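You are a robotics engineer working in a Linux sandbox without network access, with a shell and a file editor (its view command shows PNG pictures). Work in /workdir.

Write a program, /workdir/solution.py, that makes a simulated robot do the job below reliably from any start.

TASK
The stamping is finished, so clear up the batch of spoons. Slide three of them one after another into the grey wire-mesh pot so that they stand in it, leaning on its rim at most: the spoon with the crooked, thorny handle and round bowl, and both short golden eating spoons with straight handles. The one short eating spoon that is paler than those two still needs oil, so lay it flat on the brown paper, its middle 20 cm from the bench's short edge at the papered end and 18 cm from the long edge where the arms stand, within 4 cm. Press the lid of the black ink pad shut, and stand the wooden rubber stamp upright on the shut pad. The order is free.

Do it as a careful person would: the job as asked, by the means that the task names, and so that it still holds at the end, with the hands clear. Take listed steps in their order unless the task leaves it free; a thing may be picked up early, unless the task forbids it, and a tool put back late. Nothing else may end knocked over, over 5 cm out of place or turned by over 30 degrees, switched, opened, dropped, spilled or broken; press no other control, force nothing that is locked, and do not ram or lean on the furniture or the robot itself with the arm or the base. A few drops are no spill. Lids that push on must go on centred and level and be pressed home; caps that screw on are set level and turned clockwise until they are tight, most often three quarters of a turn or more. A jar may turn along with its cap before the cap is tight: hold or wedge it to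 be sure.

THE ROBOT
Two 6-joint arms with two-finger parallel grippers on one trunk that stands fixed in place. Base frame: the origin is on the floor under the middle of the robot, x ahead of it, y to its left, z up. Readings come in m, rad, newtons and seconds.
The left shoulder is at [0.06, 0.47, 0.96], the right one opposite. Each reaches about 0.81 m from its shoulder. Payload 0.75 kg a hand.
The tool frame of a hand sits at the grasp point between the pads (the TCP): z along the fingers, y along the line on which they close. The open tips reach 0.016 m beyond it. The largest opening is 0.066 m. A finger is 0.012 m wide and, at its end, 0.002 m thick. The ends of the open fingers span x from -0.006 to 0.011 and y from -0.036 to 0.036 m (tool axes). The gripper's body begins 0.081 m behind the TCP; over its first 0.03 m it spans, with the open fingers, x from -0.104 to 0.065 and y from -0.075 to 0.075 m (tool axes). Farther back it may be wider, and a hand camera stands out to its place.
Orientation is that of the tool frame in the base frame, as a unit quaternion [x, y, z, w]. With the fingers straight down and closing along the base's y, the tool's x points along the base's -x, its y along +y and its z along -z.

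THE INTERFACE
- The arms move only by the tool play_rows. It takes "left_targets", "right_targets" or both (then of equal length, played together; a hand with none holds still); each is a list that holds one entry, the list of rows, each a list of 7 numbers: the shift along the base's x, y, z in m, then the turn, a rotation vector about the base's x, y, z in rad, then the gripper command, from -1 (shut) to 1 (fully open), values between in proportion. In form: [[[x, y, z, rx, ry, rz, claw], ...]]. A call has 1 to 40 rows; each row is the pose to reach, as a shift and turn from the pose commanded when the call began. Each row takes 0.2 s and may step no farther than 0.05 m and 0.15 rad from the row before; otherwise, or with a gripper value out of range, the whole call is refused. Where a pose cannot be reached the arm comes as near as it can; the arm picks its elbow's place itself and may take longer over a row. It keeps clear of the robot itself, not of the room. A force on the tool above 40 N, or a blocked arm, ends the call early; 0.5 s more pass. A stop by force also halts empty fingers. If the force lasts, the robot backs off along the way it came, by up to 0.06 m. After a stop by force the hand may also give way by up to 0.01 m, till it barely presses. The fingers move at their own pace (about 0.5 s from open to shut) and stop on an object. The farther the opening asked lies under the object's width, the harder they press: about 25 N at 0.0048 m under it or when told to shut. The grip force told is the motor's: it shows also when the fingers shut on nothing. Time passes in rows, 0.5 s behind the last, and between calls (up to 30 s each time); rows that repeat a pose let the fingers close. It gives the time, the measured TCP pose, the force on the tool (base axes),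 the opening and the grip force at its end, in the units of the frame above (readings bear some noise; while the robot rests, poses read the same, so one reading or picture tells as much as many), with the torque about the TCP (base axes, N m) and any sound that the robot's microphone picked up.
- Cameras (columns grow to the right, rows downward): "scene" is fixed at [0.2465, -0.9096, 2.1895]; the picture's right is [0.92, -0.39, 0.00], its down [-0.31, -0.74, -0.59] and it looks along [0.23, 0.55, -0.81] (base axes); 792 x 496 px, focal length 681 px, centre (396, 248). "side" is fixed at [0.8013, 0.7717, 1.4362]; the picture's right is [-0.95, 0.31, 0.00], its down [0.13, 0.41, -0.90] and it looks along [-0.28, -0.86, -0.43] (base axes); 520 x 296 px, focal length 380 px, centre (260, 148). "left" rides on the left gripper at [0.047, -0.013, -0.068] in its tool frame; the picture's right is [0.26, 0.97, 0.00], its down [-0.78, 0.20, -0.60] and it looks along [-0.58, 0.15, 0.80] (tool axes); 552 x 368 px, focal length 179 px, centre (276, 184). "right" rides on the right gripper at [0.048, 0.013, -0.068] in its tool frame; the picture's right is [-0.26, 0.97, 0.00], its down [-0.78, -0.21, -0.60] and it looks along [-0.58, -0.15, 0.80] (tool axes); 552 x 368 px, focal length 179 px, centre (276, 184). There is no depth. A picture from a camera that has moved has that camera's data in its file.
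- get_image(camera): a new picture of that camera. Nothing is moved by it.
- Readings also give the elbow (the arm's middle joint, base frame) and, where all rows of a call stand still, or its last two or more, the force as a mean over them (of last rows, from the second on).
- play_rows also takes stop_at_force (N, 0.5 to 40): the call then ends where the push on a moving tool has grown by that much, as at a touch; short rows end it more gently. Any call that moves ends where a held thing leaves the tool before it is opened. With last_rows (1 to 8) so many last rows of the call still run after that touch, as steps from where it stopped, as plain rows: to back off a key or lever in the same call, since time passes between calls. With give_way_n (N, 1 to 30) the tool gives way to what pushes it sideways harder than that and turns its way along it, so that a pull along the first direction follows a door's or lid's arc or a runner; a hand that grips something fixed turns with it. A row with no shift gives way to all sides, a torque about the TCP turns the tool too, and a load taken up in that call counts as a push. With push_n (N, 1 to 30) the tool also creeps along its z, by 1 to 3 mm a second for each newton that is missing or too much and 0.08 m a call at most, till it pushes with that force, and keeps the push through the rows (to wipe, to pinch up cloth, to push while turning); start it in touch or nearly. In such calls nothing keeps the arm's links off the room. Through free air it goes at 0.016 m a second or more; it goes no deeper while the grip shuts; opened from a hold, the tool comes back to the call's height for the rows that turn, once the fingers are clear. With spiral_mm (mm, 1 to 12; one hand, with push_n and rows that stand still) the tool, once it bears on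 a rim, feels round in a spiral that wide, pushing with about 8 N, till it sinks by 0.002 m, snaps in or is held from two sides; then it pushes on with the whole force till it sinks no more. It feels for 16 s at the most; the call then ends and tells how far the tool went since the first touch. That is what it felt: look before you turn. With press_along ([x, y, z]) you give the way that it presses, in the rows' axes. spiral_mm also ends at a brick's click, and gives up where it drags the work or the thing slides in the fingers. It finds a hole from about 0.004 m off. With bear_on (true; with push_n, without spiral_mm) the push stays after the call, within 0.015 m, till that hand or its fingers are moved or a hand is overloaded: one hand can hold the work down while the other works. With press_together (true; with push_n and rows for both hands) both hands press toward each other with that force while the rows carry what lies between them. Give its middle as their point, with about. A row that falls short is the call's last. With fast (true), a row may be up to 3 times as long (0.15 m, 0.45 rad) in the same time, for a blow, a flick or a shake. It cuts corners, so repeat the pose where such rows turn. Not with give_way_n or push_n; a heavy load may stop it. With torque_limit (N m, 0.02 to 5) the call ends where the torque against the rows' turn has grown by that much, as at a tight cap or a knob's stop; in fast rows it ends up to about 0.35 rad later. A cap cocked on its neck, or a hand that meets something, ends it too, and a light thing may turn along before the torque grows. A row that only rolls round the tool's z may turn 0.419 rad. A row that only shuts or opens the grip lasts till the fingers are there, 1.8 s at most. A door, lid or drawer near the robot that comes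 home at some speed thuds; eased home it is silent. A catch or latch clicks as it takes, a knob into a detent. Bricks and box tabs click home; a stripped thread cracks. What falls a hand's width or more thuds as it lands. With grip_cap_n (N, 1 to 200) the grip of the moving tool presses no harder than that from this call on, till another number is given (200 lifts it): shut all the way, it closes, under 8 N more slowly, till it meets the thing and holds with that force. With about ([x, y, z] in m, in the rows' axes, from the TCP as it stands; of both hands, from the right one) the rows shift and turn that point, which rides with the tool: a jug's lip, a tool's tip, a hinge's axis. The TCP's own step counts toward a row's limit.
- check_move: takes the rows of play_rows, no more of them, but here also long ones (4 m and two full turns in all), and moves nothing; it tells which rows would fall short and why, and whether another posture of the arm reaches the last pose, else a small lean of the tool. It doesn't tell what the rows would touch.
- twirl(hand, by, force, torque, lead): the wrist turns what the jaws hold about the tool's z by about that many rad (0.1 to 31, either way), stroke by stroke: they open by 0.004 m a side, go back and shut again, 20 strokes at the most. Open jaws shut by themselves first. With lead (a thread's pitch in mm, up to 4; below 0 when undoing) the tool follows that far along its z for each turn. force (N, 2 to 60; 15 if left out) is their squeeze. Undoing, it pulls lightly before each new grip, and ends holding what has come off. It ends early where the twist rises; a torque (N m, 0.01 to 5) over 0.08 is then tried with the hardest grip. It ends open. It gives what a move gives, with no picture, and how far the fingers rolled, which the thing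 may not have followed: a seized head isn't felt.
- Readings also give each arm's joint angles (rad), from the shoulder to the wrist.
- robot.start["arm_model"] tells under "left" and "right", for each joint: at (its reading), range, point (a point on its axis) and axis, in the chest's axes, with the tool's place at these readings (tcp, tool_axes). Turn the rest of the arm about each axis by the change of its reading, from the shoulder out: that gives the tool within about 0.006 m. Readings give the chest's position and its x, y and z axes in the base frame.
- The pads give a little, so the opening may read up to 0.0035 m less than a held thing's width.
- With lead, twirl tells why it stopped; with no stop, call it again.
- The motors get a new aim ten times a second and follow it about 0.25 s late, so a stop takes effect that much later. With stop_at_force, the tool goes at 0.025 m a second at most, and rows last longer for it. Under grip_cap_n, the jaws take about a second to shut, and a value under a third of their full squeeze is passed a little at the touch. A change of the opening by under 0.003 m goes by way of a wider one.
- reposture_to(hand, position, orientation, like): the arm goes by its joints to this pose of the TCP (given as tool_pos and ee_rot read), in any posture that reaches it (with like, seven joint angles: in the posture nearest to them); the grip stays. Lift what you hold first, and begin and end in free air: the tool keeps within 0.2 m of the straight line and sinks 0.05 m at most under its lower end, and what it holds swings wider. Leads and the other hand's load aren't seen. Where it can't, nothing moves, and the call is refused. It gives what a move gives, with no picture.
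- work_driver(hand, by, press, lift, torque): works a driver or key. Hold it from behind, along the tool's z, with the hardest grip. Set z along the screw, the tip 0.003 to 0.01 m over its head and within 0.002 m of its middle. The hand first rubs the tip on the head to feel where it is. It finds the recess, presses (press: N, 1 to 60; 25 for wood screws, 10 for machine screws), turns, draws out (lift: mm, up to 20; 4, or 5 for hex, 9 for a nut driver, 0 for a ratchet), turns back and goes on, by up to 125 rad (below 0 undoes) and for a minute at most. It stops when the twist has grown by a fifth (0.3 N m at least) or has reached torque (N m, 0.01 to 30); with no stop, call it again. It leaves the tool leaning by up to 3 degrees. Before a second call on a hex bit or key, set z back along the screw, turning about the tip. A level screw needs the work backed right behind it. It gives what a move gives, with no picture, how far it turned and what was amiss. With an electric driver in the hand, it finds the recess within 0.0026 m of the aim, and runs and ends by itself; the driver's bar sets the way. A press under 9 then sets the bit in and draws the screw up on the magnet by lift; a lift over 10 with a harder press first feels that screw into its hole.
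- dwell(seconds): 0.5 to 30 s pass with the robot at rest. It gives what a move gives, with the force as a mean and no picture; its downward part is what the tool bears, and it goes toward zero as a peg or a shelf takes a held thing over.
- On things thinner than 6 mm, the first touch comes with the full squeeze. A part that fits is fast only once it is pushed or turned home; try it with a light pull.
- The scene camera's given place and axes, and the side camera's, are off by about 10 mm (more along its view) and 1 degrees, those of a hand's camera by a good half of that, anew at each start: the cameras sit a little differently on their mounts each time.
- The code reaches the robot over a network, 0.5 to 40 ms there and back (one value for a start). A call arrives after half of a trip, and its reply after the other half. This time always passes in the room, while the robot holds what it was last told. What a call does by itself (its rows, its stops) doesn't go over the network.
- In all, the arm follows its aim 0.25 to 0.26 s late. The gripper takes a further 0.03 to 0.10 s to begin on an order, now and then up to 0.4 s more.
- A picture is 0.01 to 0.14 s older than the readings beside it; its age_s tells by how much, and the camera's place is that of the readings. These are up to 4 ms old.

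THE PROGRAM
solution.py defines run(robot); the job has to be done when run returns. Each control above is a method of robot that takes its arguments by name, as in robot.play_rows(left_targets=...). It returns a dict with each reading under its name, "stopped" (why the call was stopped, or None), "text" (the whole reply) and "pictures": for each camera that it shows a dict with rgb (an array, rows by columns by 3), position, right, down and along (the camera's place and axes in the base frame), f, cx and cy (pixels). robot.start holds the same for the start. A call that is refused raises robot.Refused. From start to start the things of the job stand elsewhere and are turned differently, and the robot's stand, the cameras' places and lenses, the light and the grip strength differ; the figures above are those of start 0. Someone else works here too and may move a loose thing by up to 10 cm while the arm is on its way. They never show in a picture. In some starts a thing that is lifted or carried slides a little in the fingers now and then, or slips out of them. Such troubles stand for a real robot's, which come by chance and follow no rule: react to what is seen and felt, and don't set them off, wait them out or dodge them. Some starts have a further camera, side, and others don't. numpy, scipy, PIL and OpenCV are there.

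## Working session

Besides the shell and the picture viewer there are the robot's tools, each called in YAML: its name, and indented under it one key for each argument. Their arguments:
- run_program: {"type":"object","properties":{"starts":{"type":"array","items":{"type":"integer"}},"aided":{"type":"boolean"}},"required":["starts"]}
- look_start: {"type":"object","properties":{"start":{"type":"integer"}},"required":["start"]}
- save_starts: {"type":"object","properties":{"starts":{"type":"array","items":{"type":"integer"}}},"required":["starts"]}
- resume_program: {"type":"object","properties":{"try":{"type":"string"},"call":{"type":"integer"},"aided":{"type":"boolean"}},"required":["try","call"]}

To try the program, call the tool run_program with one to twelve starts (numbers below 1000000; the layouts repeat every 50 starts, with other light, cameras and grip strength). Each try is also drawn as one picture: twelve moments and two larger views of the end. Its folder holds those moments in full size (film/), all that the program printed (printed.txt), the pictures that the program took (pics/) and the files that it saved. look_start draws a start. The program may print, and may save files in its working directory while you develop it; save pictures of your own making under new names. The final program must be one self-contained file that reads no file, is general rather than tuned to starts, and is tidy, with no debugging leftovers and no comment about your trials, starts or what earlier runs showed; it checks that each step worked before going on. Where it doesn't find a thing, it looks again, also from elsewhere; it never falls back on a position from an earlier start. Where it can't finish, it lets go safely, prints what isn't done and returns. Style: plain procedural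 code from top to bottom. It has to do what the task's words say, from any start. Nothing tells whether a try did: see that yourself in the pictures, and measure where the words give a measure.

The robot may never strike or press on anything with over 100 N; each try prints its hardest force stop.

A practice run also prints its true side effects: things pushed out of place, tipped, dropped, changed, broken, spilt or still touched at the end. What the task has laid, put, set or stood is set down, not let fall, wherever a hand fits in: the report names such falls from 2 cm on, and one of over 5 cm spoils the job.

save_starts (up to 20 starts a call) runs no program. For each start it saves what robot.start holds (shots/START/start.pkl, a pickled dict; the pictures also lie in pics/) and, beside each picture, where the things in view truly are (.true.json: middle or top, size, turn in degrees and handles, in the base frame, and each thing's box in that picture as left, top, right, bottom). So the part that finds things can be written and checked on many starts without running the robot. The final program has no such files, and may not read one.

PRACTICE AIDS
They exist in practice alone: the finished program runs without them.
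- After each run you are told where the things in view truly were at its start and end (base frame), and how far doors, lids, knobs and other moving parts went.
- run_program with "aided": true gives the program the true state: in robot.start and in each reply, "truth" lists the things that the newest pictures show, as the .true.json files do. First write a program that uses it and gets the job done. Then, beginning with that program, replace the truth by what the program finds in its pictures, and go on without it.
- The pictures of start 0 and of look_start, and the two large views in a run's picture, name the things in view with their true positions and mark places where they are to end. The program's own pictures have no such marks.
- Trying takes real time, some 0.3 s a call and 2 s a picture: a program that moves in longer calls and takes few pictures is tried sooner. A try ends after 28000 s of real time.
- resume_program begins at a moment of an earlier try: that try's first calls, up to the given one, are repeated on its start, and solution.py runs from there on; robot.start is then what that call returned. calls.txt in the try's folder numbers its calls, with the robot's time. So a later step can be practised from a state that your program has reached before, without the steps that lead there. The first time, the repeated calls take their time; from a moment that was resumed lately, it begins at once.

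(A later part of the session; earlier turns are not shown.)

```bash
cd /workdir/dev && cat parts/50_plan.py parts/60_steps.py parts/70_main.py
```

```text
# ---------------------------------------------------------------- planning

# A plan is a dict: the thing's name, the hand, the choice of numbers that sets its poses, and the least room it leaves.
UNFIT = -1.0                    # the worth of a pose that cannot be reached
TAKING_GAP = {"eating spoon": 0.042, "thorn spoon": 0.032, "stamp": OPEN_GAP}
LETTING_GAP = {"eating spoon": 0.033, "thorn spoon": 0.026}         # over the pot
MOST_LEAN = {"eating spoon": 0.1, "thorn spoon": 0.18}      # leaning farther, the upper finger slides off the handle
NECK = 0.02                     # x of the place on a spoon where it is best held
HOVER = 0.07
OILING_SPOT = np.array([0.18, 0.20])        # from the bench's corner


def merit(room, enough=0.02):
    """Room to spare counts in full up to about enough, and hardly beyond."""
    return enough * np.tanh(room / enough) if room > 0 else 2 * room


def best_choice(rate, low, high, tries):
    """The best worth, room and choice within a box; rate gives a choice's worth and room."""
    x = evolve(lambda points: np.array([rate(x)[0] for x in points]), low, high, tries, tries // 24)[1]
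    return (*rate(x), x)


def best_plan(thing, rate, low, high, tries):
    options = {hand: best_choice(lambda x: rate(hand, x), low, high, tries) for hand in HANDS}
    hand = max(HANDS, key=lambda hand: options[hand][0])
    return {"name": thing["name"], "hand": hand, "room": options[hand][1], "choice": options[hand][2]}


def room_along(hand, poses, gap, obstacles):
    """The least room and spare reach of the arm over tool poses that it passes in one go; UNFIT if it cannot."""
    path = []
    for place, axes in poses:
        path.append(inverse(hand, place, axes, 0.3 if ARM[hand]["held"] else 1.0))
        if path[-1] is None or abs(path[-1] - path[0]).max() > 1.2:
            return UNFIT
    balls = np.array([arm_spheres(hand, q, gap) for q in path])
    body = balls[:, 2 * len(FINGER):].reshape(-1, 4)
    return min(room_between(balls.reshape(-1, 4), obstacles), 0.4 * height_of(body), 0.06 * (np.min(path, 0)[2] - 0.38))


def raised(pose, height):
    return pose[0] + height * UP, pose[1]


def backed_off(pose):
    return pose[0] - 0.045 * pose[1][:, 2] + 0.015 * UP, pose[1]


def room_down_to(hand, pose, thing, obstacles):
    return room_along(hand, [raised(pose, height) for height in (0, 0.03, HOVER)], TAKING_GAP[thing["kind"]], obstacles)


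def off_bench(place, axes, gap):
    """The tool pose, raised as far as it takes to keep the fingertips just off the bench and the paper."""
    tips = place + np.array(list(itertools.product((-0.001, 0.0085), (-gap / 2, gap / 2), [TIP]))) @ axes.T
    return place + max(BENCH_Z + 0.0045 - tips[:, 2].min(), 0) * UP, axes


def spoon_grasp(spoon, flip, pitch, lean, skew=0.0, x=NECK):
    """A tool pose across a lying spoon's handle at x; pitch points the fingers toward the handle's end."""
    before, y, after = np.mean(edges_at(OUTLINE[spoon["kind"]], x + np.array([-0.016, 0, 0.016])), 0)
    along = spoon["axes"] @ (0.032, after - before, 0)
    axes = rot_z(np.arctan2(along[1], along[0]) + skew) @ rot_x(lean) @ rot_y(np.pi + pitch) @ rot_z(np.pi * (flip > 0))
    pinch = carried(spoon, (x, y, SPOON_MIDDLE[spoon["kind"]]))
    return off_bench(pinch - axes @ PINCH - 0.01 * UP, axes, TAKING_GAP[spoon["kind"]])


def spoon_in_pot(kind, azimuth, lean, spin, out, aside, lift=0.0):
    """The pose of a spoon that leans toward the azimuth; its handle's end is out and aside from the pot's middle."""
    axes = rot_z(azimuth) @ rot_y(lean - np.pi / 2) @ rot_x(spin)
    foot = WORLD["pot"]["place"] + rot_z(azimuth) @ (out, aside, POT_FLOOR + lift)
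    end = OUTLINE[kind][0]
    return foot - axes @ (end[0], end[1:].mean(), SPOON_MIDDLE[kind]), axes


def way_into_pot(held, azimuth, lean, spin, out, aside, lift):
    """Tool poses from above the pot down to where the spoon is let go."""
    way = []
    for share in (1.0, 0.75, 0.5, 0.25, 0.0):
        foot = np.array([out, aside]) * (1 - 0.6 * share)
        height = lift + share * (POT_HEIGHT + 0.015 - lift)
        way.append(tool_for(held, *spoon_in_pot(held["thing"]["kind"], azimuth, lean, spin, *foot, height)))
    return way


POT_CHOICES = [-np.pi, 0.13, -1.1, -0.028, -0.016, 0.003], [np.pi, 0.6, 1.1, 0.018, 0.016, 0.014]


def rate_potting(hand, held, choice, obstacles):
    """Besides room, this favours a spoon set down near the wall and leaning away, so that the next can follow."""
    azimuth, lean, spin, out, _, lift = choice
    way = way_into_pot(held, *choice)
    room = room_along(hand, way[::2] + [backed_off(way[-1])], LETTING_GAP[held["thing"]["kind"]], obstacles)
    if room == UNFIT:
        return UNFIT, UNFIT
    spoon = np.array([spheres_of(in_hand(held, *pose)) for pose in way])
    entering = room_between(spoon[:3].reshape(-1, 4), obstacles)
    inside = room_between(spoon[3:].reshape(-1, 4), obstacles)
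    return (1.5 * merit(room, 0.012) + merit(entering) + merit(inside, 0.006) + 0.35 * out - 0.4 * lift
            + 0.005 * np.cos(azimuth) - 0.003 * spin ** 2 + 0.02 * min(lean, 0.2)), min(room, entering + 0.005)


def laid(held, spot, yaw):
    """The tool pose that sets the held thing down at a spot as it was picked up, but turned by yaw."""
    thing = held["thing"]
    return tool_for(held, np.r_[spot, thing["place"][2] + 0.0015], rot_z(yaw) @ thing["axes"])


def rate_laying(hand, held, spot, yaw, obstacles):
    pose = laid(held, spot, yaw)
    room = room_down_to(hand, pose, held["thing"], obstacles)
    free = room_between(spheres_of(in_hand(held, *pose)), obstacles)
    return merit(room) + 1.5 * merit(free), min(room, free)


OILING_CHOICES = [-0.015, -0.015, -np.pi], [0.015, 0.015, np.pi]


def rate_oiling(hand, held, choice, obstacles):
    worth, room = rate_laying(hand, held, STATE["corner"] + OILING_SPOT + choice[:2], choice[2], obstacles)
    return worth - 0.4 * length(choice[:2]), room


ASIDE_CHOICES = [-0.15, -0.15, -np.pi, -1, -1], [0.15, 0.15, np.pi, 1, 1]


def rate_aside(hand, held, choice, obstacles):
    """A free spot near the front of the bench is sought, where either hand can take a spoon by its neck."""
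    spot = held["thing"]["place"][:2] + choice[:2]
    worth, room = rate_laying(hand, held, spot, choice[2], obstacles)
    thing = in_hand(held, *laid(held, spot, choice[2]))
    extent = spheres_of(thing)[:, :2] - STATE["corner"]
    beyond = max(0.02 - extent.min(), (extent + 0.07 - WORK_AREA).max(), 0)
    if thing["kind"] in OUTLINE:
        grasp = spoon_grasp(thing, choice[3], 0.4, 0)
        worth += merit(max(room_down_to(HANDS[int(choice[4] > 0)], grasp, thing, obstacles), -0.05), 0.03)
    return worth - beyond - 0.03 * length(choice[:2]) - 0.001 * abs(choice[2]), room - beyond


def plan_spoon(spoon):
    """The hand and grasp that suit both picking a spoon up and what is then done with it."""
    obstacles = thing_spheres(spoon["name"])
    pale = spoon["name"] == "pale spoon"
    rate_end, (low, high) = (rate_oiling, OILING_CHOICES) if pale else (rate_potting, POT_CHOICES)

    def rate(hand, x):
        grasp = spoon_grasp(spoon, *x[:3])
        room = room_down_to(hand, grasp, spoon, obstacles)
        if room < -0.01:
            return 2 * UNFIT + room, room
        worth, end_room = rate_end(hand, hold_of(spoon, *grasp), x[3:], obstacles)
        return worth + 1.5 * merit(room) - 0.005 * (x[2] / lean) ** 2 - 0.01 * x[1] ** 2, min(room, end_room)

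    lean = MOST_LEAN[spoon["kind"]]
    plan = best_plan(spoon, rate, [-1, -0.5, -lean] + low, [1, 0.75, lean] + high, 1200)
    return dict(plan, choice=plan["choice"][:3])


def plan_shift(spoon):
    """Any grasp along the handle, if need be askew, with which an awkwardly lying spoon can be moved aside."""
    obstacles = thing_spheres(spoon["name"])

    def rate(hand, x):
        room = room_down_to(hand, spoon_grasp(spoon, *x), spoon, obstacles)
        awkward = 0.003 * (x[1] ** 2 + (x[2] / lean) ** 2) + 0.012 * x[3] ** 2 + 0.5 * (x[4] - NECK) ** 2
        return merit(room, 0.012) - awkward, room

    lean, end = 1.2 * MOST_LEAN[spoon["kind"]], OUTLINE[spoon["kind"]][0, 0] + 0.018
    return dict(best_plan(spoon, rate, [-1, -0.9, -lean, -0.7, end], [1, 0.9, lean, 0.7, NECK], 1500), aside=True)


def way_of_lid(pad, across, azimuth, tilt, roll):
    """Tool poses that bring the shut fingertips down behind the lid and then along its arc onto the pad."""
    axes = tool_axes(azimuth, tilt, roll)
    points = [lid_point(pad["lid"], 0.056, across, 0.026)]
    points += [lid_point(a, 0.056, across, 0.003 + 0.003 * np.sin(a)) for a in np.linspace(pad["lid"], 0, 8)]
    way = [(carried(pad, point) - axes @ (PINCH[0], 0, TIP), axes) for point in points]
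    return [raised(way[0], 0.06)] + way


def plan_lid(pad):
    everything, others = thing_spheres(), thing_spheres("pad")

    def rate(hand, x):
        way = way_of_lid(pad, *x)
        behind = room_along(hand, [way[0], raised(way[1], 0.02), way[1]], 0, everything)
        if behind == UNFIT:
            return 2 * UNFIT, UNFIT
        pushing = room_along(hand, way[1::2] + [raised(way[-1], HOVER)], 0, others)
        return merit(behind) + merit(pushing) - 0.02 * x[2] ** 2 - 3 * x[0] ** 2, min(behind, pushing)

    return best_plan(pad, rate, [-0.04, -np.pi, 0, -np.pi], [0.04, np.pi, 0.7, np.pi], 600)


def stamp_grasp(stamp, azimuth, tilt, roll):
    axes = tool_axes(azimuth, tilt, roll)
    return off_bench(carried(stamp, (0, 0, STAMP_BALL)) - axes @ (0.003, 0, 0.003), axes, OPEN_GAP)


def stamp_on_pad(held, yaw):
    return tool_for(held, carried(WORLD["pad"], (0, 0, SHUT_HEIGHT)), rot_z(yaw))


def rate_standing(hand, held, choice, obstacles):
    pose = stamp_on_pad(held, choice[0])
    room = room_down_to(hand, pose, held["thing"], obstacles)
    return merit(room) - 0.002 * abs(inverse(hand, *pose, 0.0) - joints(hand)).max() if room > UNFIT else UNFIT, room


def plan_stamp(stamp):
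    obstacles = thing_spheres("stamp")

    def rate(hand, x):
        grasp = stamp_grasp(stamp, *x[:3])
        closing = grasp[1][:, 1]
        room = room_down_to(hand, grasp, stamp, obstacles)
        end_room = room_down_to(hand, stamp_on_pad(hold_of(stamp, *grasp), x[3]), stamp, obstacles)
        askew = closing[2] ** 2 + (closing @ stamp["axes"][:, 2]) ** 2
        return merit(room) + merit(end_room) - 0.02 * x[1] ** 2 - 0.1 * askew, min(room, end_room)

    plan = best_plan(stamp, rate, [-np.pi, 0, -np.pi, -np.pi], [np.pi, 0.9, np.pi, np.pi], 900)
    return dict(plan, choice=plan["choice"][:3])


SIGHT = np.array([-np.sin(0.3), 0.0, np.cos(0.3)])     # in tool axes, the line of sight that is clearest of the fingers


def viewpoint(hand, target, steep, distance, busy=()):
    """Joint angles for a look at the target from about this elevation and distance, clear of the busy spheres."""
    others = np.vstack([hand_spheres(other_hand(hand)), *busy]) + (0, 0, 0, 0.02)
    obstacles = np.vstack([thing_spheres(), others])
    blocking = others[length(others[:, :3] - target) > 0.1]

    def pose(x):
        axes = tool_axes(*x[:3])
        return target - x[3] * axes @ SIGHT - axes @ ARM[hand]["mount"][0], axes

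    def rate(x):
        place, axes = pose(x)
        q = inverse(hand, place, axes)
        if q is None:
            return UNFIT, UNFIT
        sight = axes @ SIGHT
        line = spheres(target - np.linspace(0.05, x[3], 12)[:, None] * sight, 0.02)
        room = travel_room(hand, q, OPEN_GAP, obstacles)
        stretch = max(q[1] - 0.6, 0) + max(0.7 - q[2], 0)
        return (3 * merit(room) + 0.5 * merit(room_between(line, blocking)) - 0.1 * abs(x[3] - distance) - 0.1 * stretch
                - 0.05 * (np.arcsin(-sight[2]) - steep) ** 2 - 0.002 * abs(q - joints(hand)).max()), room

    _, room, x = best_choice(rate, [-np.pi, 0, -np.pi, distance], [np.pi, 1.3, np.pi, 0.7], 480)
    return inverse(hand, *pose(x)) if room > 0.01 else REST


# ---------------------------------------------------------------- the steps of the job

AMPLE_ROOM, LEAST_ROOM = 0.006, -0.003
EMPTY_GAP = 0.003               # shut fingers that read less than this hold nothing


def check_place(thing, views, tolerance=0.022):
    """Look at a thing again before touching it; no part of it may have moved by more than the tolerance."""
    before = spheres_of(thing)
    refind(thing, views)
    if thing["kind"] == "pad":
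        thing.update(fit_lid(thing, views))
    if length(spheres_of(thing) - before).max() > tolerance:
        raise Trouble("the %s is no longer where it was" % thing["name"])
    STATE["doubts"] = []


def watch(hand, way, thing, height):
    """Bring the other hand to where it sees the thing, up to that height over it, while this hand goes its way."""
    busy = [gripper_spheres(*pose, OPEN_GAP) for pose in way + [backed_off(way[-1])]]
    watcher = other_hand(hand)
    move_to(watcher, viewpoint(watcher, thing["place"] + height * UP, 0.6, 0.2 + 0.8 * height, busy))


def side_views(hand):
    """What the other hand and the fixed camera see, but for this hand and its load."""
    return [blot_out(look(camera), hand_spheres(hand)) for camera in (other_hand(hand), "scene")]


def shut_lid(plan):
    hand, pad = plan["hand"], WORLD["pad"]
    way = way_of_lid(pad, *plan["choice"])
    rest(other_hand(hand))
    set_gap(hand, 0)
    travel(hand, inverse(hand, *way[0], 0.0))
    watch(hand, way, pad, 0.05)
    check_place(pad, [look(hand)] + side_views(hand))
    way = way_of_lid(pad, *plan["choice"])
    glide(hand, *way[0])
    glide(hand, *way[1])
    check_place(pad, [look(hand)] + side_views(hand), 0.01)
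    follow(hand, path_through(hand, way[2:], 0.007), touching=True)
    glide(hand, *raised(way[-1], -0.005), 0.003, touching=True)
    stands_over = (tool_pose(hand)[0] - way[-1][0])[2]
    glide(hand, *raised(way[-1], HOVER))
    set_gap(hand, OPEN_GAP)
    pad["lid"] = 0.0
    check_place(pad, [look(hand)] + side_views(hand))
    rest(other_hand(hand))
    if not is_done("pad") or stands_over > 0.012:
        raise Trouble("the lid has not shut")


def check_hold(hand):
    if finger_gap(hand) < EMPTY_GAP:
        raise Trouble("the %s is not in the %s hand" % (ARM[hand]["held"]["thing"]["name"], hand))


def feel_for_bench(hand, place, axes):
    """Touch the bench lightly with the open fingertips, then bring them to just that height without pressing."""
    glide(hand, place - 0.008 * UP, axes, 0.004, touching=True)
    felt = tool_pose(hand)[0][2] - place[2]
    return felt < 0.002 and lower(hand, place + felt * UP, axes)


def pick_up(plan):
    hand, thing = plan["hand"], WORLD[plan["name"]]
    grasp_at, gap = stamp_grasp if thing["kind"] == "stamp" else spoon_grasp, TAKING_GAP[thing["kind"]]
    rest(other_hand(hand))
    travel(hand, inverse(hand, *raised(grasp_at(thing, *plan["choice"]), HOVER), 0.0), gap)
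    check_place(thing, [look(hand)])
    glide(hand, *raised(grasp_at(thing, *plan["choice"]), 0.037))
    check_place(thing, [look(hand)], 0.015)
    grasp = grasp_at(thing, *plan["choice"])
    if room_between(gripper_spheres(*grasp, gap), thing_spheres(thing["name"])) < LEAST_ROOM:
        raise Trouble("there is no room for the hand at the %s" % thing["name"])
    if not lower(hand, *grasp) or (thing["kind"] in OUTLINE and not feel_for_bench(hand, *grasp)):
        raise Trouble("the fingers came down on something at the %s" % thing["name"])
    set_gap(hand, 0)
    ARM[hand]["held"] = dict(hold_of(thing, *tool_pose(hand)), aside=plan.get("aside"), troubles=STATE["troubles"])
    check_hold(hand)
    glide(hand, *raised(grasp, 0.045))
    check_hold(hand)


def let_go(hand, gap):
    check_hold(hand)
    held = ARM[hand]["held"]
    held["thing"].update(in_hand(held, *tool_pose(hand)), seen=False)
    ARM[hand]["held"] = None
    set_gap(hand, gap)


def choose(hand, rate, choices, tries):
    """The best choice for setting the held thing down, and the room that it leaves."""
    held, obstacles = ARM[hand]["held"], thing_spheres()
    _, room, choice = best_choice(lambda x: rate(hand, held, x, obstacles), *choices, tries)
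    if room < LEAST_ROOM:
        raise Cramped("no way was found to set the %s down" % held["thing"]["name"])
    return room, choice


def line_up(hand, goal, height, way_for, rate, choices):
    """Bring the held thing over its goal while the other hand watches both; gives the tool's way down from there."""
    held, watcher = ARM[hand]["held"], other_hand(hand)
    for _ in range(5):
        rest(watcher)
        room, choice = choose(hand, rate, choices, 900)
        way = way_for(held, *choice)
        travel(hand, inverse(hand, *raised(way[0], 0.01), 0.0))
        glide(hand, *way[0])
        check_hold(hand)
        watch(hand, way, goal, height)
        views = [look(watcher), look(hand), look("scene")]
        refind_held(hand, views)
        hiding = spheres_of(in_hand(held, *tool_pose(hand)))
        refind(goal, [blot_out(view, hiding) for view in views])
        before, way = way[0], way_for(held, *choice)
        close = length(way[0][0] - before[0]) < 0.02 and length(turn_between(way[0][1], before[1])) < 0.35
        if close and rate(hand, held, choice, thing_spheres())[1] > min(room - 0.002, AMPLE_ROOM / 2):
            return way
    raise Cramped("the %s could not be lined up with the %s" % (held["thing"]["name"], goal["name"]))


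def slide_into_pot(hand):
    spoon, pot, watcher = ARM[hand]["held"]["thing"], WORLD["pot"], other_hand(hand)
    way = line_up(hand, pot, 0.15, way_into_pot, rate_potting, POT_CHOICES)
    glide(hand, *way[0])
    for pose in way[1:]:
        glide(hand, *pose, 0.01, touching=True)
        if (tool_pose(hand)[0] - pose[0])[2] > 0.014:
            break
    if (tool_pose(hand)[0] - way[-1][0])[2] > 0.025 or not stays_put(pot, side_views(hand)):
        glide(hand, *way[0])
        raise Trouble("the %s did not go down into the pot" % spoon["name"])
    let_go(hand, LETTING_GAP[spoon["kind"]])
    glide(hand, *backed_off(tool_pose(hand)))
    views = [look(watcher)]
    rest(watcher)
    move_to(hand, viewpoint(hand, pot["place"] + 0.08 * UP, np.pi / 2, 0.3))
    views += [look(hand), look("scene")]
    refind(pot, views)
    refind_in_pot(spoon, views)


def lay_down(hand, spot, yaw):
    thing = ARM[hand]["held"]["thing"]
    pose, resting = laid(ARM[hand]["held"], spot, yaw), dict(thing)
    travel(hand, inverse(hand, *raised(pose, 0.045), 0.0))
    check_hold(hand)
    look(hand)
    if not lower(hand, *pose):
        glide(hand, *pose, 0.005, touching=True)
    let_go(hand, TAKING_GAP[thing["kind"]])
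    thing.update(place=np.r_[spot, resting["place"][2]], axes=rot_z(yaw) @ resting["axes"])
    glide(hand, *raised(pose, HOVER))
    refind(thing, [look(hand)])


def lay_for_oiling(hand):
    _, choice = choose(hand, rate_oiling, OILING_CHOICES, 480)
    lay_down(hand, STATE["corner"] + OILING_SPOT + choice[:2], choice[2])


def put_aside(hand):
    _, choice = choose(hand, rate_aside, ASIDE_CHOICES, 1500)
    lay_down(hand, ARM[hand]["held"]["thing"]["place"][:2] + choice[:2], choice[2])


def way_onto_pad(held, yaw):
    return [raised(stamp_on_pad(held, yaw), height) for height in (0.035, 0)]


def stand_on_pad(hand):
    stamp, pad = WORLD["stamp"], WORLD["pad"]
    pose = line_up(hand, pad, 0.06, way_onto_pad, rate_standing, ([-np.pi], [np.pi]))[-1]
    lower(hand, *raised(pose, 0.005))
    if not stays_put(pad, side_views(hand)):
        raise Trouble("the pad is no longer under the stamp")
    glide(hand, *raised(pose, -0.002), 0.004, touching=True)
    let_go(hand, OPEN_GAP)
    stamp.update(place=carried(pad, (0, 0, SHUT_HEIGHT)), axes=rot_z(np.arctan2(*stamp["axes"][1::-1, 0])))
    glide(hand, *raised(pose, HOVER))
    views = [look(other_hand(hand)), look(hand)]
    rest(other_hand(hand))
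    refind(stamp, views)


def withdraw(hand):
    """After a trouble: note a load that is lost, and take a hand that is among the things out from there."""
    arm = ARM[hand]
    if arm["held"] and finger_gap(hand) >= EMPTY_GAP:
        set_gap(hand, 0)
    if arm["held"] and finger_gap(hand) < EMPTY_GAP:
        arm["held"]["thing"]["seen"] = False
        arm["held"] = None
    if travel_room(hand, joints(hand), finger_gap(hand), thing_spheres()) < 0.01:
        here = tool_pose(hand)
        way = poses_between(here, raised(here, 0.1) if arm["held"] else backed_off(here), 0.015, 0.06)
        follow(hand, [q for q in (inverse(hand, *pose, 0.0) for pose in way) if q is not None])


# ---------------------------------------------------------------- the job

GOALS = {
    "pad": "the ink pad is shut",
    "golden spoon": "one golden spoon stands in the pot",
    "other golden spoon": "the other golden spoon stands in the pot",
    "thorn spoon": "the thorny spoon stands in the pot",
    "pale spoon": "the pale spoon lies at its place on the paper",
    "stamp": "the stamp stands on the shut pad",
}
MOST_TROUBLES, MOST_IN_A_ROW = 20, 6


def is_done(name):
    if not seen(name) or name in held_names():
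        return False
    thing = WORLD[name]
    if name == "pad":
        return thing["lid"] < 0.12
    if name == "stamp":
        return is_done("pad") and on_pad(thing["place"]) and thing["axes"][2, 2] > 0.99
    if name == "pale spoon":
        return length(thing["place"][:2] - STATE["corner"] - OILING_SPOT) < 0.03
    return seen("pot") and in_pot(thing)


def undone():
    return [name for name in GOALS if not is_done(name)]


def can_finish(name):
    """Whether the thing and the place where it goes are in sight and ready."""
    if name in ("pad", "pale spoon"):
        return seen(name)
    return seen(name) and (is_done("pad") if name == "stamp" else seen("pot"))


def plans(begun):
    """The plans for what may come next, best order first: what has been begun often already waits till last."""
    def turn_of(name):
        by_pot = length(WORLD[name]["place"] - WORLD["pot"]["place"]) if "golden" in name else 0
        return begun.count(name) // 3, list(GOALS).index(name.replace("other ", "")) + by_pot

    for name in sorted(filter(can_finish, undone()), key=turn_of):
        yield {"pad": plan_lid, "stamp": plan_stamp}.get(name, plan_spoon)(WORLD[name])
        if "spoon" in name and begun.count(name) < 3:
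            yield plan_shift(WORLD[name])


def begin_next(begun):
    """Carry out the first plan that leaves ample room, or else the least cramped."""
    cramped = []
    for plan in plans(begun):
        if plan["room"] >= AMPLE_ROOM / (1 + 2 * begun.count(plan["name"])):
            break
        cramped.append(plan)
    else:
        plan = max(cramped, key=lambda plan: plan["room"], default=None)
    if plan is None or plan["room"] < LEAST_ROOM:
        raise Trouble("what is left to do is out of sight or out of reach")
    begun.append(plan["name"])
    (shut_lid if plan["name"] == "pad" else pick_up)(plan)


def deliver(hand):
    """Take the held thing to its place; if that is cramped or has failed twice, lay it aside for a fresh grasp."""
    held = ARM[hand]["held"]
    name = held["thing"]["name"]
    if not held["aside"] and can_finish(name) and STATE["troubles"] < held["troubles"] + 2:
        try:
            {"stamp": stand_on_pad, "pale spoon": lay_for_oiling}.get(name, slide_into_pot)(hand)
        except Cramped as trouble:
            print("Taking a fresh grasp:", trouble)
    if ARM[hand]["held"]:
        rest(other_hand(hand))
        put_aside(hand)


def work():
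    """Look, do what is left, and look again, until a survey shows that all is done."""
    begun, progress = [], []
    while STATE["troubles"] < MOST_TROUBLES and len(begun) < 30 and progress.count(len(begun)) < MOST_IN_A_ROW:
        try:
            for hand in HANDS:
                withdraw(hand)
            find_things(survey() + STATE["doubts"][-6:])
            if not undone():
                return
            while undone() and len(begun) < 30:
                if not held_names():
                    begin_next(begun)
                for hand in HANDS:
                    if ARM[hand]["held"]:
                        deliver(hand)
        except (Trouble, STATE["robot"].Refused) as trouble:
            print("Looking again:", trouble)
            STATE["troubles"] += 1
            progress.append(len(begun))


def clear_hands():
    """Set down what a hand still holds and take both hands away from the bench."""
    for hand in HANDS * 3:
        try:
            withdraw(hand)
            if ARM[hand]["held"]:
                put_aside(hand)
            rest(hand)
        except (Trouble, STATE["robot"].Refused) as trouble:
            print("While clearing the hands:", trouble)
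            STATE["troubles"] += 1


def run(robot):
    STATE["robot"], STATE["readings"] = robot, robot.start
    set_up_arms(robot.start)
    work()
    clear_hands()
    for name in undone():
        print("Not done, or not seen to be done:", GOALS[name])
```

```bash
cd /workdir/dev; cat parts/35_survey.py parts/45_find.py
```

```text
# ---------------------------------------------------------------- surveying

# Joint angles from which a hand sees the bench while all of the arm stays 0.25 m above it.
SURVEY = {"right": np.array([(0.47, 0.34, 1.05, 0.55, 0.95, 1.89), (0.63, 0.52, 0.56, 0.46, 1.77, 0.69),
                             (1.08, 0.52, 0.53, -0.79, 2.02, -1.16), (0.57, 0.37, 0.78, -0.31, 1.69, -1.52)]),
          "left": np.array([(0.42, 0.07, 1.23, 0.32, 1.46, 0.88), (1.16, 0.53, 0.53, -0.29, 1.83, 0.78),
                            (0.38, 0.42, 0.76, -0.28, 1.52, -1.98), (0.53, 0.1, 1.19, -0.43, 1.81, -1.33),
                            (0.1, -0.5, 1.78, 0.2, 1.61, -0.71)])}


def take(camera):
    return make_view(camera, STATE["robot"].get_image(camera=camera)["pictures"][camera])


def placed(view):
    """The view with its camera's calibrated pose and its colours."""
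    return with_colours(register(view) if view["camera"] in HANDS else place_view(view, STATE["scene fix"]))


def look(camera):
    return placed(take(camera))


def move_to(hand, goal):
    travel(hand, goal, None if ARM[hand]["held"] else OPEN_GAP)


def rest(*hands):
    for hand in hands:
        if abs(joints(hand) - REST).max() > 0.1:
            move_to(hand, REST)


def survey():
    """Look the bench over with the empty hands, from other places after each trouble; the first pictures calibrate."""
    random = np.random.default_rng(STATE["troubles"])
    empty = [hand for hand in HANDS if not ARM[hand]["held"]]
    rest(*empty)
    views = [take(hand) for hand in HANDS if hand not in empty]
    for hand in empty:
        obstacles = np.vstack([thing_spheres(), hand_spheres(other_hand(hand)) + (0, 0, 0, 0.02)])
        for q in SURVEY[hand]:
            q = q + min(STATE["troubles"], 1) * random.uniform(-1, 1, 6) * (0.12, 0, 0, 0, 0, 0.4)
            if travel_room(hand, q, OPEN_GAP, obstacles) > 0.02:
                move_to(hand, q)
                views.append(take(hand))
        rest(hand)
    scene = take("scene")
    if "map" in STATE:
        return [placed(view) for view in [scene] + views]
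    for hand in HANDS:
        calibrate_mount(hand, [view for view in views if view["camera"] == hand])
    return [with_colours(view) for view in calibrate_arms(scene, views)]


# ---------------------------------------------------------------- finding the things

def mosaic(views):
    """The bench's colours from above, with each picture's brightness and tint evened out."""
    points = plane(GRID, 0.007)
    layers = np.array([sample(view["colours"], project(view, points)) for view in views])
    grains = np.array([grain_at(points, view) for view in views])
    weights = (layers[..., 3] > 0.99) / (1 + (grains / 0.0025) ** 4)
    merged = STATE.get("mosaic", np.zeros(GRID.shape[:2] + (3,)))
    for _ in range(2):
        for layer, weight in zip(layers, weights):
            sharp = weight >= 0.05 * weight.max()
            bright = sharp & (layer[..., 0] >= np.median(layer[sharp, 0])) & (merged[..., 0] > -0.3)
            if bright.any():
                layer[..., :3] -= np.median((layer[..., :3] - merged)[bright], 0)
            else:
                weight[:] = 0
        merged = (layers[..., :3] * weights[..., None]).sum(0) / (weights.sum(0)[..., None] + 1e-9)
    return merged.astype(np.float32)


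def find_corner(colours):
    """Where the bench's near long edge meets its short edge at the right; the paper overhangs that edge."""
    wood = blur(np.clip(colours[..., 0], -0.5, -0.1) + 2 * np.clip(colours[..., 1], -0.15, -0.03), 1)

    def edge(band):
        """The first column from which on a band of the mosaic stays wooden."""
        return np.flatnonzero(np.r_[True, np.percentile(band, 70, 0) < -0.4]).max()

    middle = np.searchsorted(GRID[0, :, 1], 0)
    row = edge(wood[:200, middle - 100:middle + 100].T)
    column = edge(wood[row + 4:row + 120, :middle])
    column = edge(wood[row + 4:row + 20, :column + 15])
    return GRID[edge(wood[:row + 10, column + 25:column + 175].T), column] - CELL / 2


def in_work_area(points, beyond):
    offsets = points[..., :2] - STATE["corner"]
    return ((offsets > -0.01) & (offsets < WORK_AREA + beyond)).all(-1)


def find_bottle(views):
    """Where the tall oil bottle stands, by its black foot between its grey body and the bench."""
    places = plane(GRID[::2, ::2])[in_work_area(GRID[::2, ::2], 0.06)]
    outward = ring(1, 0, 24)
    bands = np.array([(0.01, 0), (0.001, 0.011), (-0.001, 0.036)]) + (BOTTLE_RADIUS, 0)
    votes = np.zeros(len(places))
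    for view in views:
        rays = view["place"] - places
        facing = np.maximum(rays @ outward.T / length(rays)[:, None] - 0.25, 0)
        bench, foot, body = (sample(view["colours"], project(view, places[:, None] + radius * outward + height * UP))
                             for radius, height in bands)
        clear = bench[..., 3] * foot[..., 3] * body[..., 3] > 0.99
        votes += (facing * clear * np.clip((np.minimum(bench, body) - foot)[..., 0] - 0.4, -0.1, 0.5)).sum(1)
    return places[votes.argmax()]


def footprint(kind, axes, half=60):
    """A mask of what the thing covers of the bench, on the grid."""
    if kind in OUTLINE:
        outline = np.vstack([OUTLINE[kind][:, [0, 1]], OUTLINE[kind][::-1, [0, 2]]])
    elif kind == "pot":
        outline = ring(POT_RADIUS, 0, 24)[:, :2]
    else:
        outline = np.array([(1, 1), (1, -1), (-1, -1), (-1, 1)]) * (PAD_HALF if kind == "pad" else (0.03, 0.012))
    cells = outline @ axes[:2, :2].T / CELL + half
    return cv2.fillPoly(np.zeros((2 * half + 1,) * 2, np.uint8), [np.int32(16 * cells[:, ::-1])], 1, shift=4)


def candidates(kind, evidence, count, roll):
    """The things of a kind whose footprints best match the evidence; after a trouble, also farther out."""
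    yaws = np.arange(0, {"pot": 0.01, "pad": np.pi, "stamp": np.pi}.get(kind, 2 * np.pi), 0.08)
    fits = []
    for yaw in yaws:
        inside = footprint(kind, rot_z(yaw) @ rot_x(roll)).astype(np.float32)
        rim = inside - blur(inside, 2.5)
        fits.append(cv2.filter2D(np.clip(evidence, -2.5, 2.5), -1, rim / abs(rim).sum()))
    fits = np.array(fits) * in_work_area(GRID, 0.12 * (STATE["troubles"] > 0))
    found = []
    for _ in range(count):
        k, i, j = np.unravel_index(fits.argmax(), fits.shape)
        place = on_bench(GRID[i, j], 0.019 * (roll > 0))
        found.append({"kind": kind, "place": place, "axes": rot_z(yaws[k]) @ rot_x(roll)})
        fits[abs(wrap(yaws - yaws[k])) < 0.6, max(i - 11, 0):i + 12, max(j - 11, 0):j + 12] = 0
    return found


KINDS = {"pad": "pad", "pot": "pot", "stamp": "stamp", "thorn spoon": "thorn spoon", "golden spoon": "eating spoon",
         "other golden spoon": "eating spoon", "pale spoon": "eating spoon"}
LEAST_SCORE = {"pad": 0.2, "pot": 0.2, "stamp": 0.44, "thorn spoon": 0.42, "eating spoon": 0.42}
LEAST_NEAR = {"pad": 0.2, "pot": 0.17, "stamp": 0.28, "thorn spoon": 0.45, "eating spoon": 0.45}     # in a close view
LEAST_LIFTED = 0.3


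def on_pad(place):
    return "pad" in WORLD and (abs((place - WORLD["pad"]["place"]) @ WORLD["pad"]["axes"])[:2] < PAD_HALF).all()


def ways_to_lie(guess, views):
    """A candidate in each of the ways in which its kind may rest, roughly fitted."""
    def tipped(turn, shift):
        return dict(guess, place=carried(guess, shift), axes=guess["axes"] @ turn)

    if guess["kind"] == "pad":
        ways = [dict(guess, lid=0.0)] + [dict(tipped(rot_z(a), (0, 0, 0)), lid=1.75) for a in (0, np.pi)]
        return [fit_lid(fit_standing(way, views, 0.03, 0.3, 0.004), views) for way in ways]
    if guess["kind"] == "stamp":
        ways = [tipped(np.eye(3), (0, 0, SHUT_HEIGHT * on_pad(guess["place"])))]
        fallen = [tipped(rot_z(a) @ turn, rot_z(a) @ (0, 0.03, height)) for a in np.arange(4) * np.pi / 2
                  for turn, height in ((rot_x(1.5), 0.012), (rot_x(1.87) @ rot_z(np.pi / 2), 0.034))]
        return ways + [fit_standing(way, views, 0.03, 0.8, 0.004) for way in fallen if STATE["troubles"]]
    return [guess]


def is_new(fit):
    return fit["score"] > 0.18 and score_of(fit, STATE["backdrop"]) < 0.6 * fit["score"]


def search(kind, colours, views):
    """Fits for the things of a kind in the work area. Once the backdrop is known, they must differ from it."""
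    evidence, before = (image @ np.array(CONTRAST[kind], np.float32) for image in (colours, STATE["mosaic"]))
    guesses = candidates(kind, evidence, {"eating spoon": 12, "pad": 3, "stamp": 3}.get(kind, 6), 0)
    if "backdrop" not in STATE:
        return [fit_standing(way, views, 0.012, 0.12) for guess in guesses for way in ways_to_lie(guess, views)]
    change = np.clip(np.minimum(evidence - before, evidence - blur(evidence, 12)), 0, 0.7)
    for roll in (0, np.pi) if kind == "thorn spoon" else (0,):
        guesses += candidates(kind, change, 14 if kind in OUTLINE else 2, roll)
    fits = [fit_standing(way, views, 0.012, 0.12) for guess in guesses for way in ways_to_lie(guess, views)]
    fits = [fit_propped(fit, views) if kind in OUTLINE and fit["score"] < 0.55 else fit for fit in filter(is_new, fits)]
    return list(filter(is_new, fits))


def distinct(fits, taken):
    """The fits that are good enough and share no place with a clearer one or with the things taken."""
    found = []
    for fit in sorted(fits, key=lambda fit: -fit["score"]):
        own = spheres_of(fit)[:, :3]
        own = own[own[:, 2] < own[:, 2].min() + 0.012]
        shared = [(cdist(own, spheres_of(other)[:, :3]).min(1) < 0.012).mean() for other in found + taken]
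        if fit["score"] > LEAST_SCORE[fit["kind"]] and max(shared, default=0) < 0.4:
            found.append(fit)
    return found


def yellowness(spoon, colours):
    points = carried(spoon, SPHERES[spoon["kind"]])
    return np.median(sample(colours, (points[:, 1::-1] - GRID[0, 0, ::-1]) / CELL + 0.5)[:, 1])


def may_be(name, fit, colours):
    """Whether a fit has the colour of the thing of that name, or is a clear one that can be no other."""
    others = ["pale spoon"] if "golden" in name else ["golden spoon", "other golden spoon"]
    if KINDS[name] != "eating spoon" or (seen(*others) and fit["score"] > 0.6):
        return True
    return "golden from" in STATE and ("golden" in name) == (yellowness(fit, colours) > STATE["golden from"])


def note(name, fit):
    WORLD.setdefault(name, {}).update(fit, name=name, seen=True)


def seen(*names):
    return all(name in WORLD and WORLD[name]["seen"] for name in names)


def past_pot(views):
    """The views less what the spoons in the pot hide."""
    hiding = [spheres_of(thing) + (0, 0, 0, 0.004) for thing in WORLD.values() if in_pot(thing) and thing["seen"]]
    return [blot_out(view, np.vstack(hiding)) for view in views] if hiding else views


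def find_kind(kind, colours, views):
    """Find the things of a kind where they were, else anywhere on the bench, else in the pot."""
    names = [name for name in KINDS if KINDS[name] == kind and name not in held_names()]
    potted = [name for name in names if seen(name) and in_pot(WORLD[name])]
    fits, clear = [], past_pot(views)
    for thing in [WORLD[name] for name in names if name in WORLD]:
        fit = fit_in_pot(thing, views) if in_pot(thing) else fit_standing(thing, clear, 0.02, 0.2)
        fit = fit_lid(fit, clear) if kind == "pad" else fit
        if thing["seen"] and fit["score"] > 1.15 * (LEAST_LIFTED if in_pot(thing) else LEAST_SCORE[kind]):
            note(thing["name"], fit)
            names.remove(thing["name"])
        else:
            fits += [] if in_pot(thing) else [dict(fit, score=fit["score"] + 0.05)]
            thing["seen"] = False
    if not names:
        return

    checked = list(KINDS)[:list(KINDS).index(names[0])] + [name for name in KINDS if KINDS[name] == kind] + ["bottle"]
    taken = [WORLD[name] for name in checked if seen(name) and name not in held_names()]
    found = distinct(fits + search(kind, colours, past_pot(views)), taken)
    if kind == "eating spoon" and "golden from" not in STATE and len(found) >= 3:
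        STATE["golden from"] = np.mean(sorted(yellowness(fit, colours) for fit in found[:3])[:2])
    for name in sorted(names, key=lambda name: name in potted):
        fitting = [k for k, fit in enumerate(found) if may_be(name, fit, colours)]
        if fitting and (name not in potted or found[fitting[0]]["score"] > 0.55):
            note(name, found.pop(fitting[0]))
        elif kind in OUTLINE and name in WORLD and name != "pale spoon" and seen("pot"):
            fit = fit_in_pot(WORLD[name], views)
            if fit["score"] > LEAST_LIFTED or name in potted:
                note(name, fit if fit["score"] > LEAST_LIFTED else {})


def find_things(views):
    """Find all things anew. Those not found count as unseen, but are still steered clear of."""
    colours = mosaic(views)
    if "mosaic" not in STATE:
        STATE["mosaic"], STATE["corner"] = colours, find_corner(colours)
        note("clutter", {"kind": "clutter", "place": on_bench(STATE["corner"]), "axes": np.eye(3)})
        note("bottle", {"kind": "bottle", "place": find_bottle(views), "axes": np.eye(3)})
    for kind in dict.fromkeys(KINDS.values()):
        find_kind(kind, colours, views)
        if kind == "pad" and seen("pad") and WORLD["pad"]["lid"] > 0.5:
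            lid = carried(WORLD["pad"], lid_spheres(WORLD["pad"]["lid"]))
            views = [blot_out(view, lid + (0, 0, 0, 0.003)) for view in views]
            colours = mosaic(views)
    if "backdrop" not in STATE and seen(*KINDS):
        STATE["backdrop"] = [blot_out(view, thing_spheres("bottle", "clutter") + (0, 0, 0, 0.015)) for view in views]
    elif "backdrop" not in STATE and STATE["troubles"] < 2:
        raise Trouble("not all things have been found")


def confirm(thing, fit, least, views):
    """Take a fit over if it is clear; else keep its pictures for the next search."""
    if fit["score"] < least:
        STATE["doubts"] += views
        thing["seen"] = False
        raise Trouble("the %s is not seen where it should be" % thing["name"])
    note(thing["name"], fit)


def stays_put(thing, views):
    fit = fit_standing(thing, past_pot(views), 0.025, 0.3)
    return fit["score"] > LEAST_NEAR[thing["kind"]] and length(fit["place"] - thing["place"]) < 0.018


def refind(thing, views):
    """Fit a standing thing anew near where it was; what stands in the pot goes with it."""
    before = thing["place"]
    confirm(thing, fit_standing(thing, past_pot(views), 0.025, 0.3), LEAST_NEAR[thing["kind"]], views)
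    for spoon in WORLD.values():
        if thing["kind"] == "pot" and in_pot(spoon):
            spoon["place"] = spoon["place"] + thing["place"] - before


def refind_held(hand, views):
    """See how the held thing now sits in the fingers."""
    steady, slid = fit_in_hand(hand, views, False), fit_in_hand(hand, views, True)
    fit = slid if slid["score"] > steady["score"] + 0.07 else steady
    if fit["score"] < LEAST_LIFTED:
        raise Trouble("the %s is not seen in the %s hand" % (fit["name"], hand))
    ARM[hand]["held"].update(hold_of(fit, *tool_pose(hand)), thing=WORLD[fit["name"]])


def refind_in_pot(spoon, views):
    """Check that the spoon stands in the pot, and see how the others in there have shifted."""
    confirm(spoon, fit_in_pot(spoon, views), LEAST_LIFTED, views)
    for other in WORLD.values():
        if in_pot(other) and other is not spoon:
            fit = fit_in_pot(other, views)
            if fit["score"] > LEAST_LIFTED:
                other.update(fit)
```

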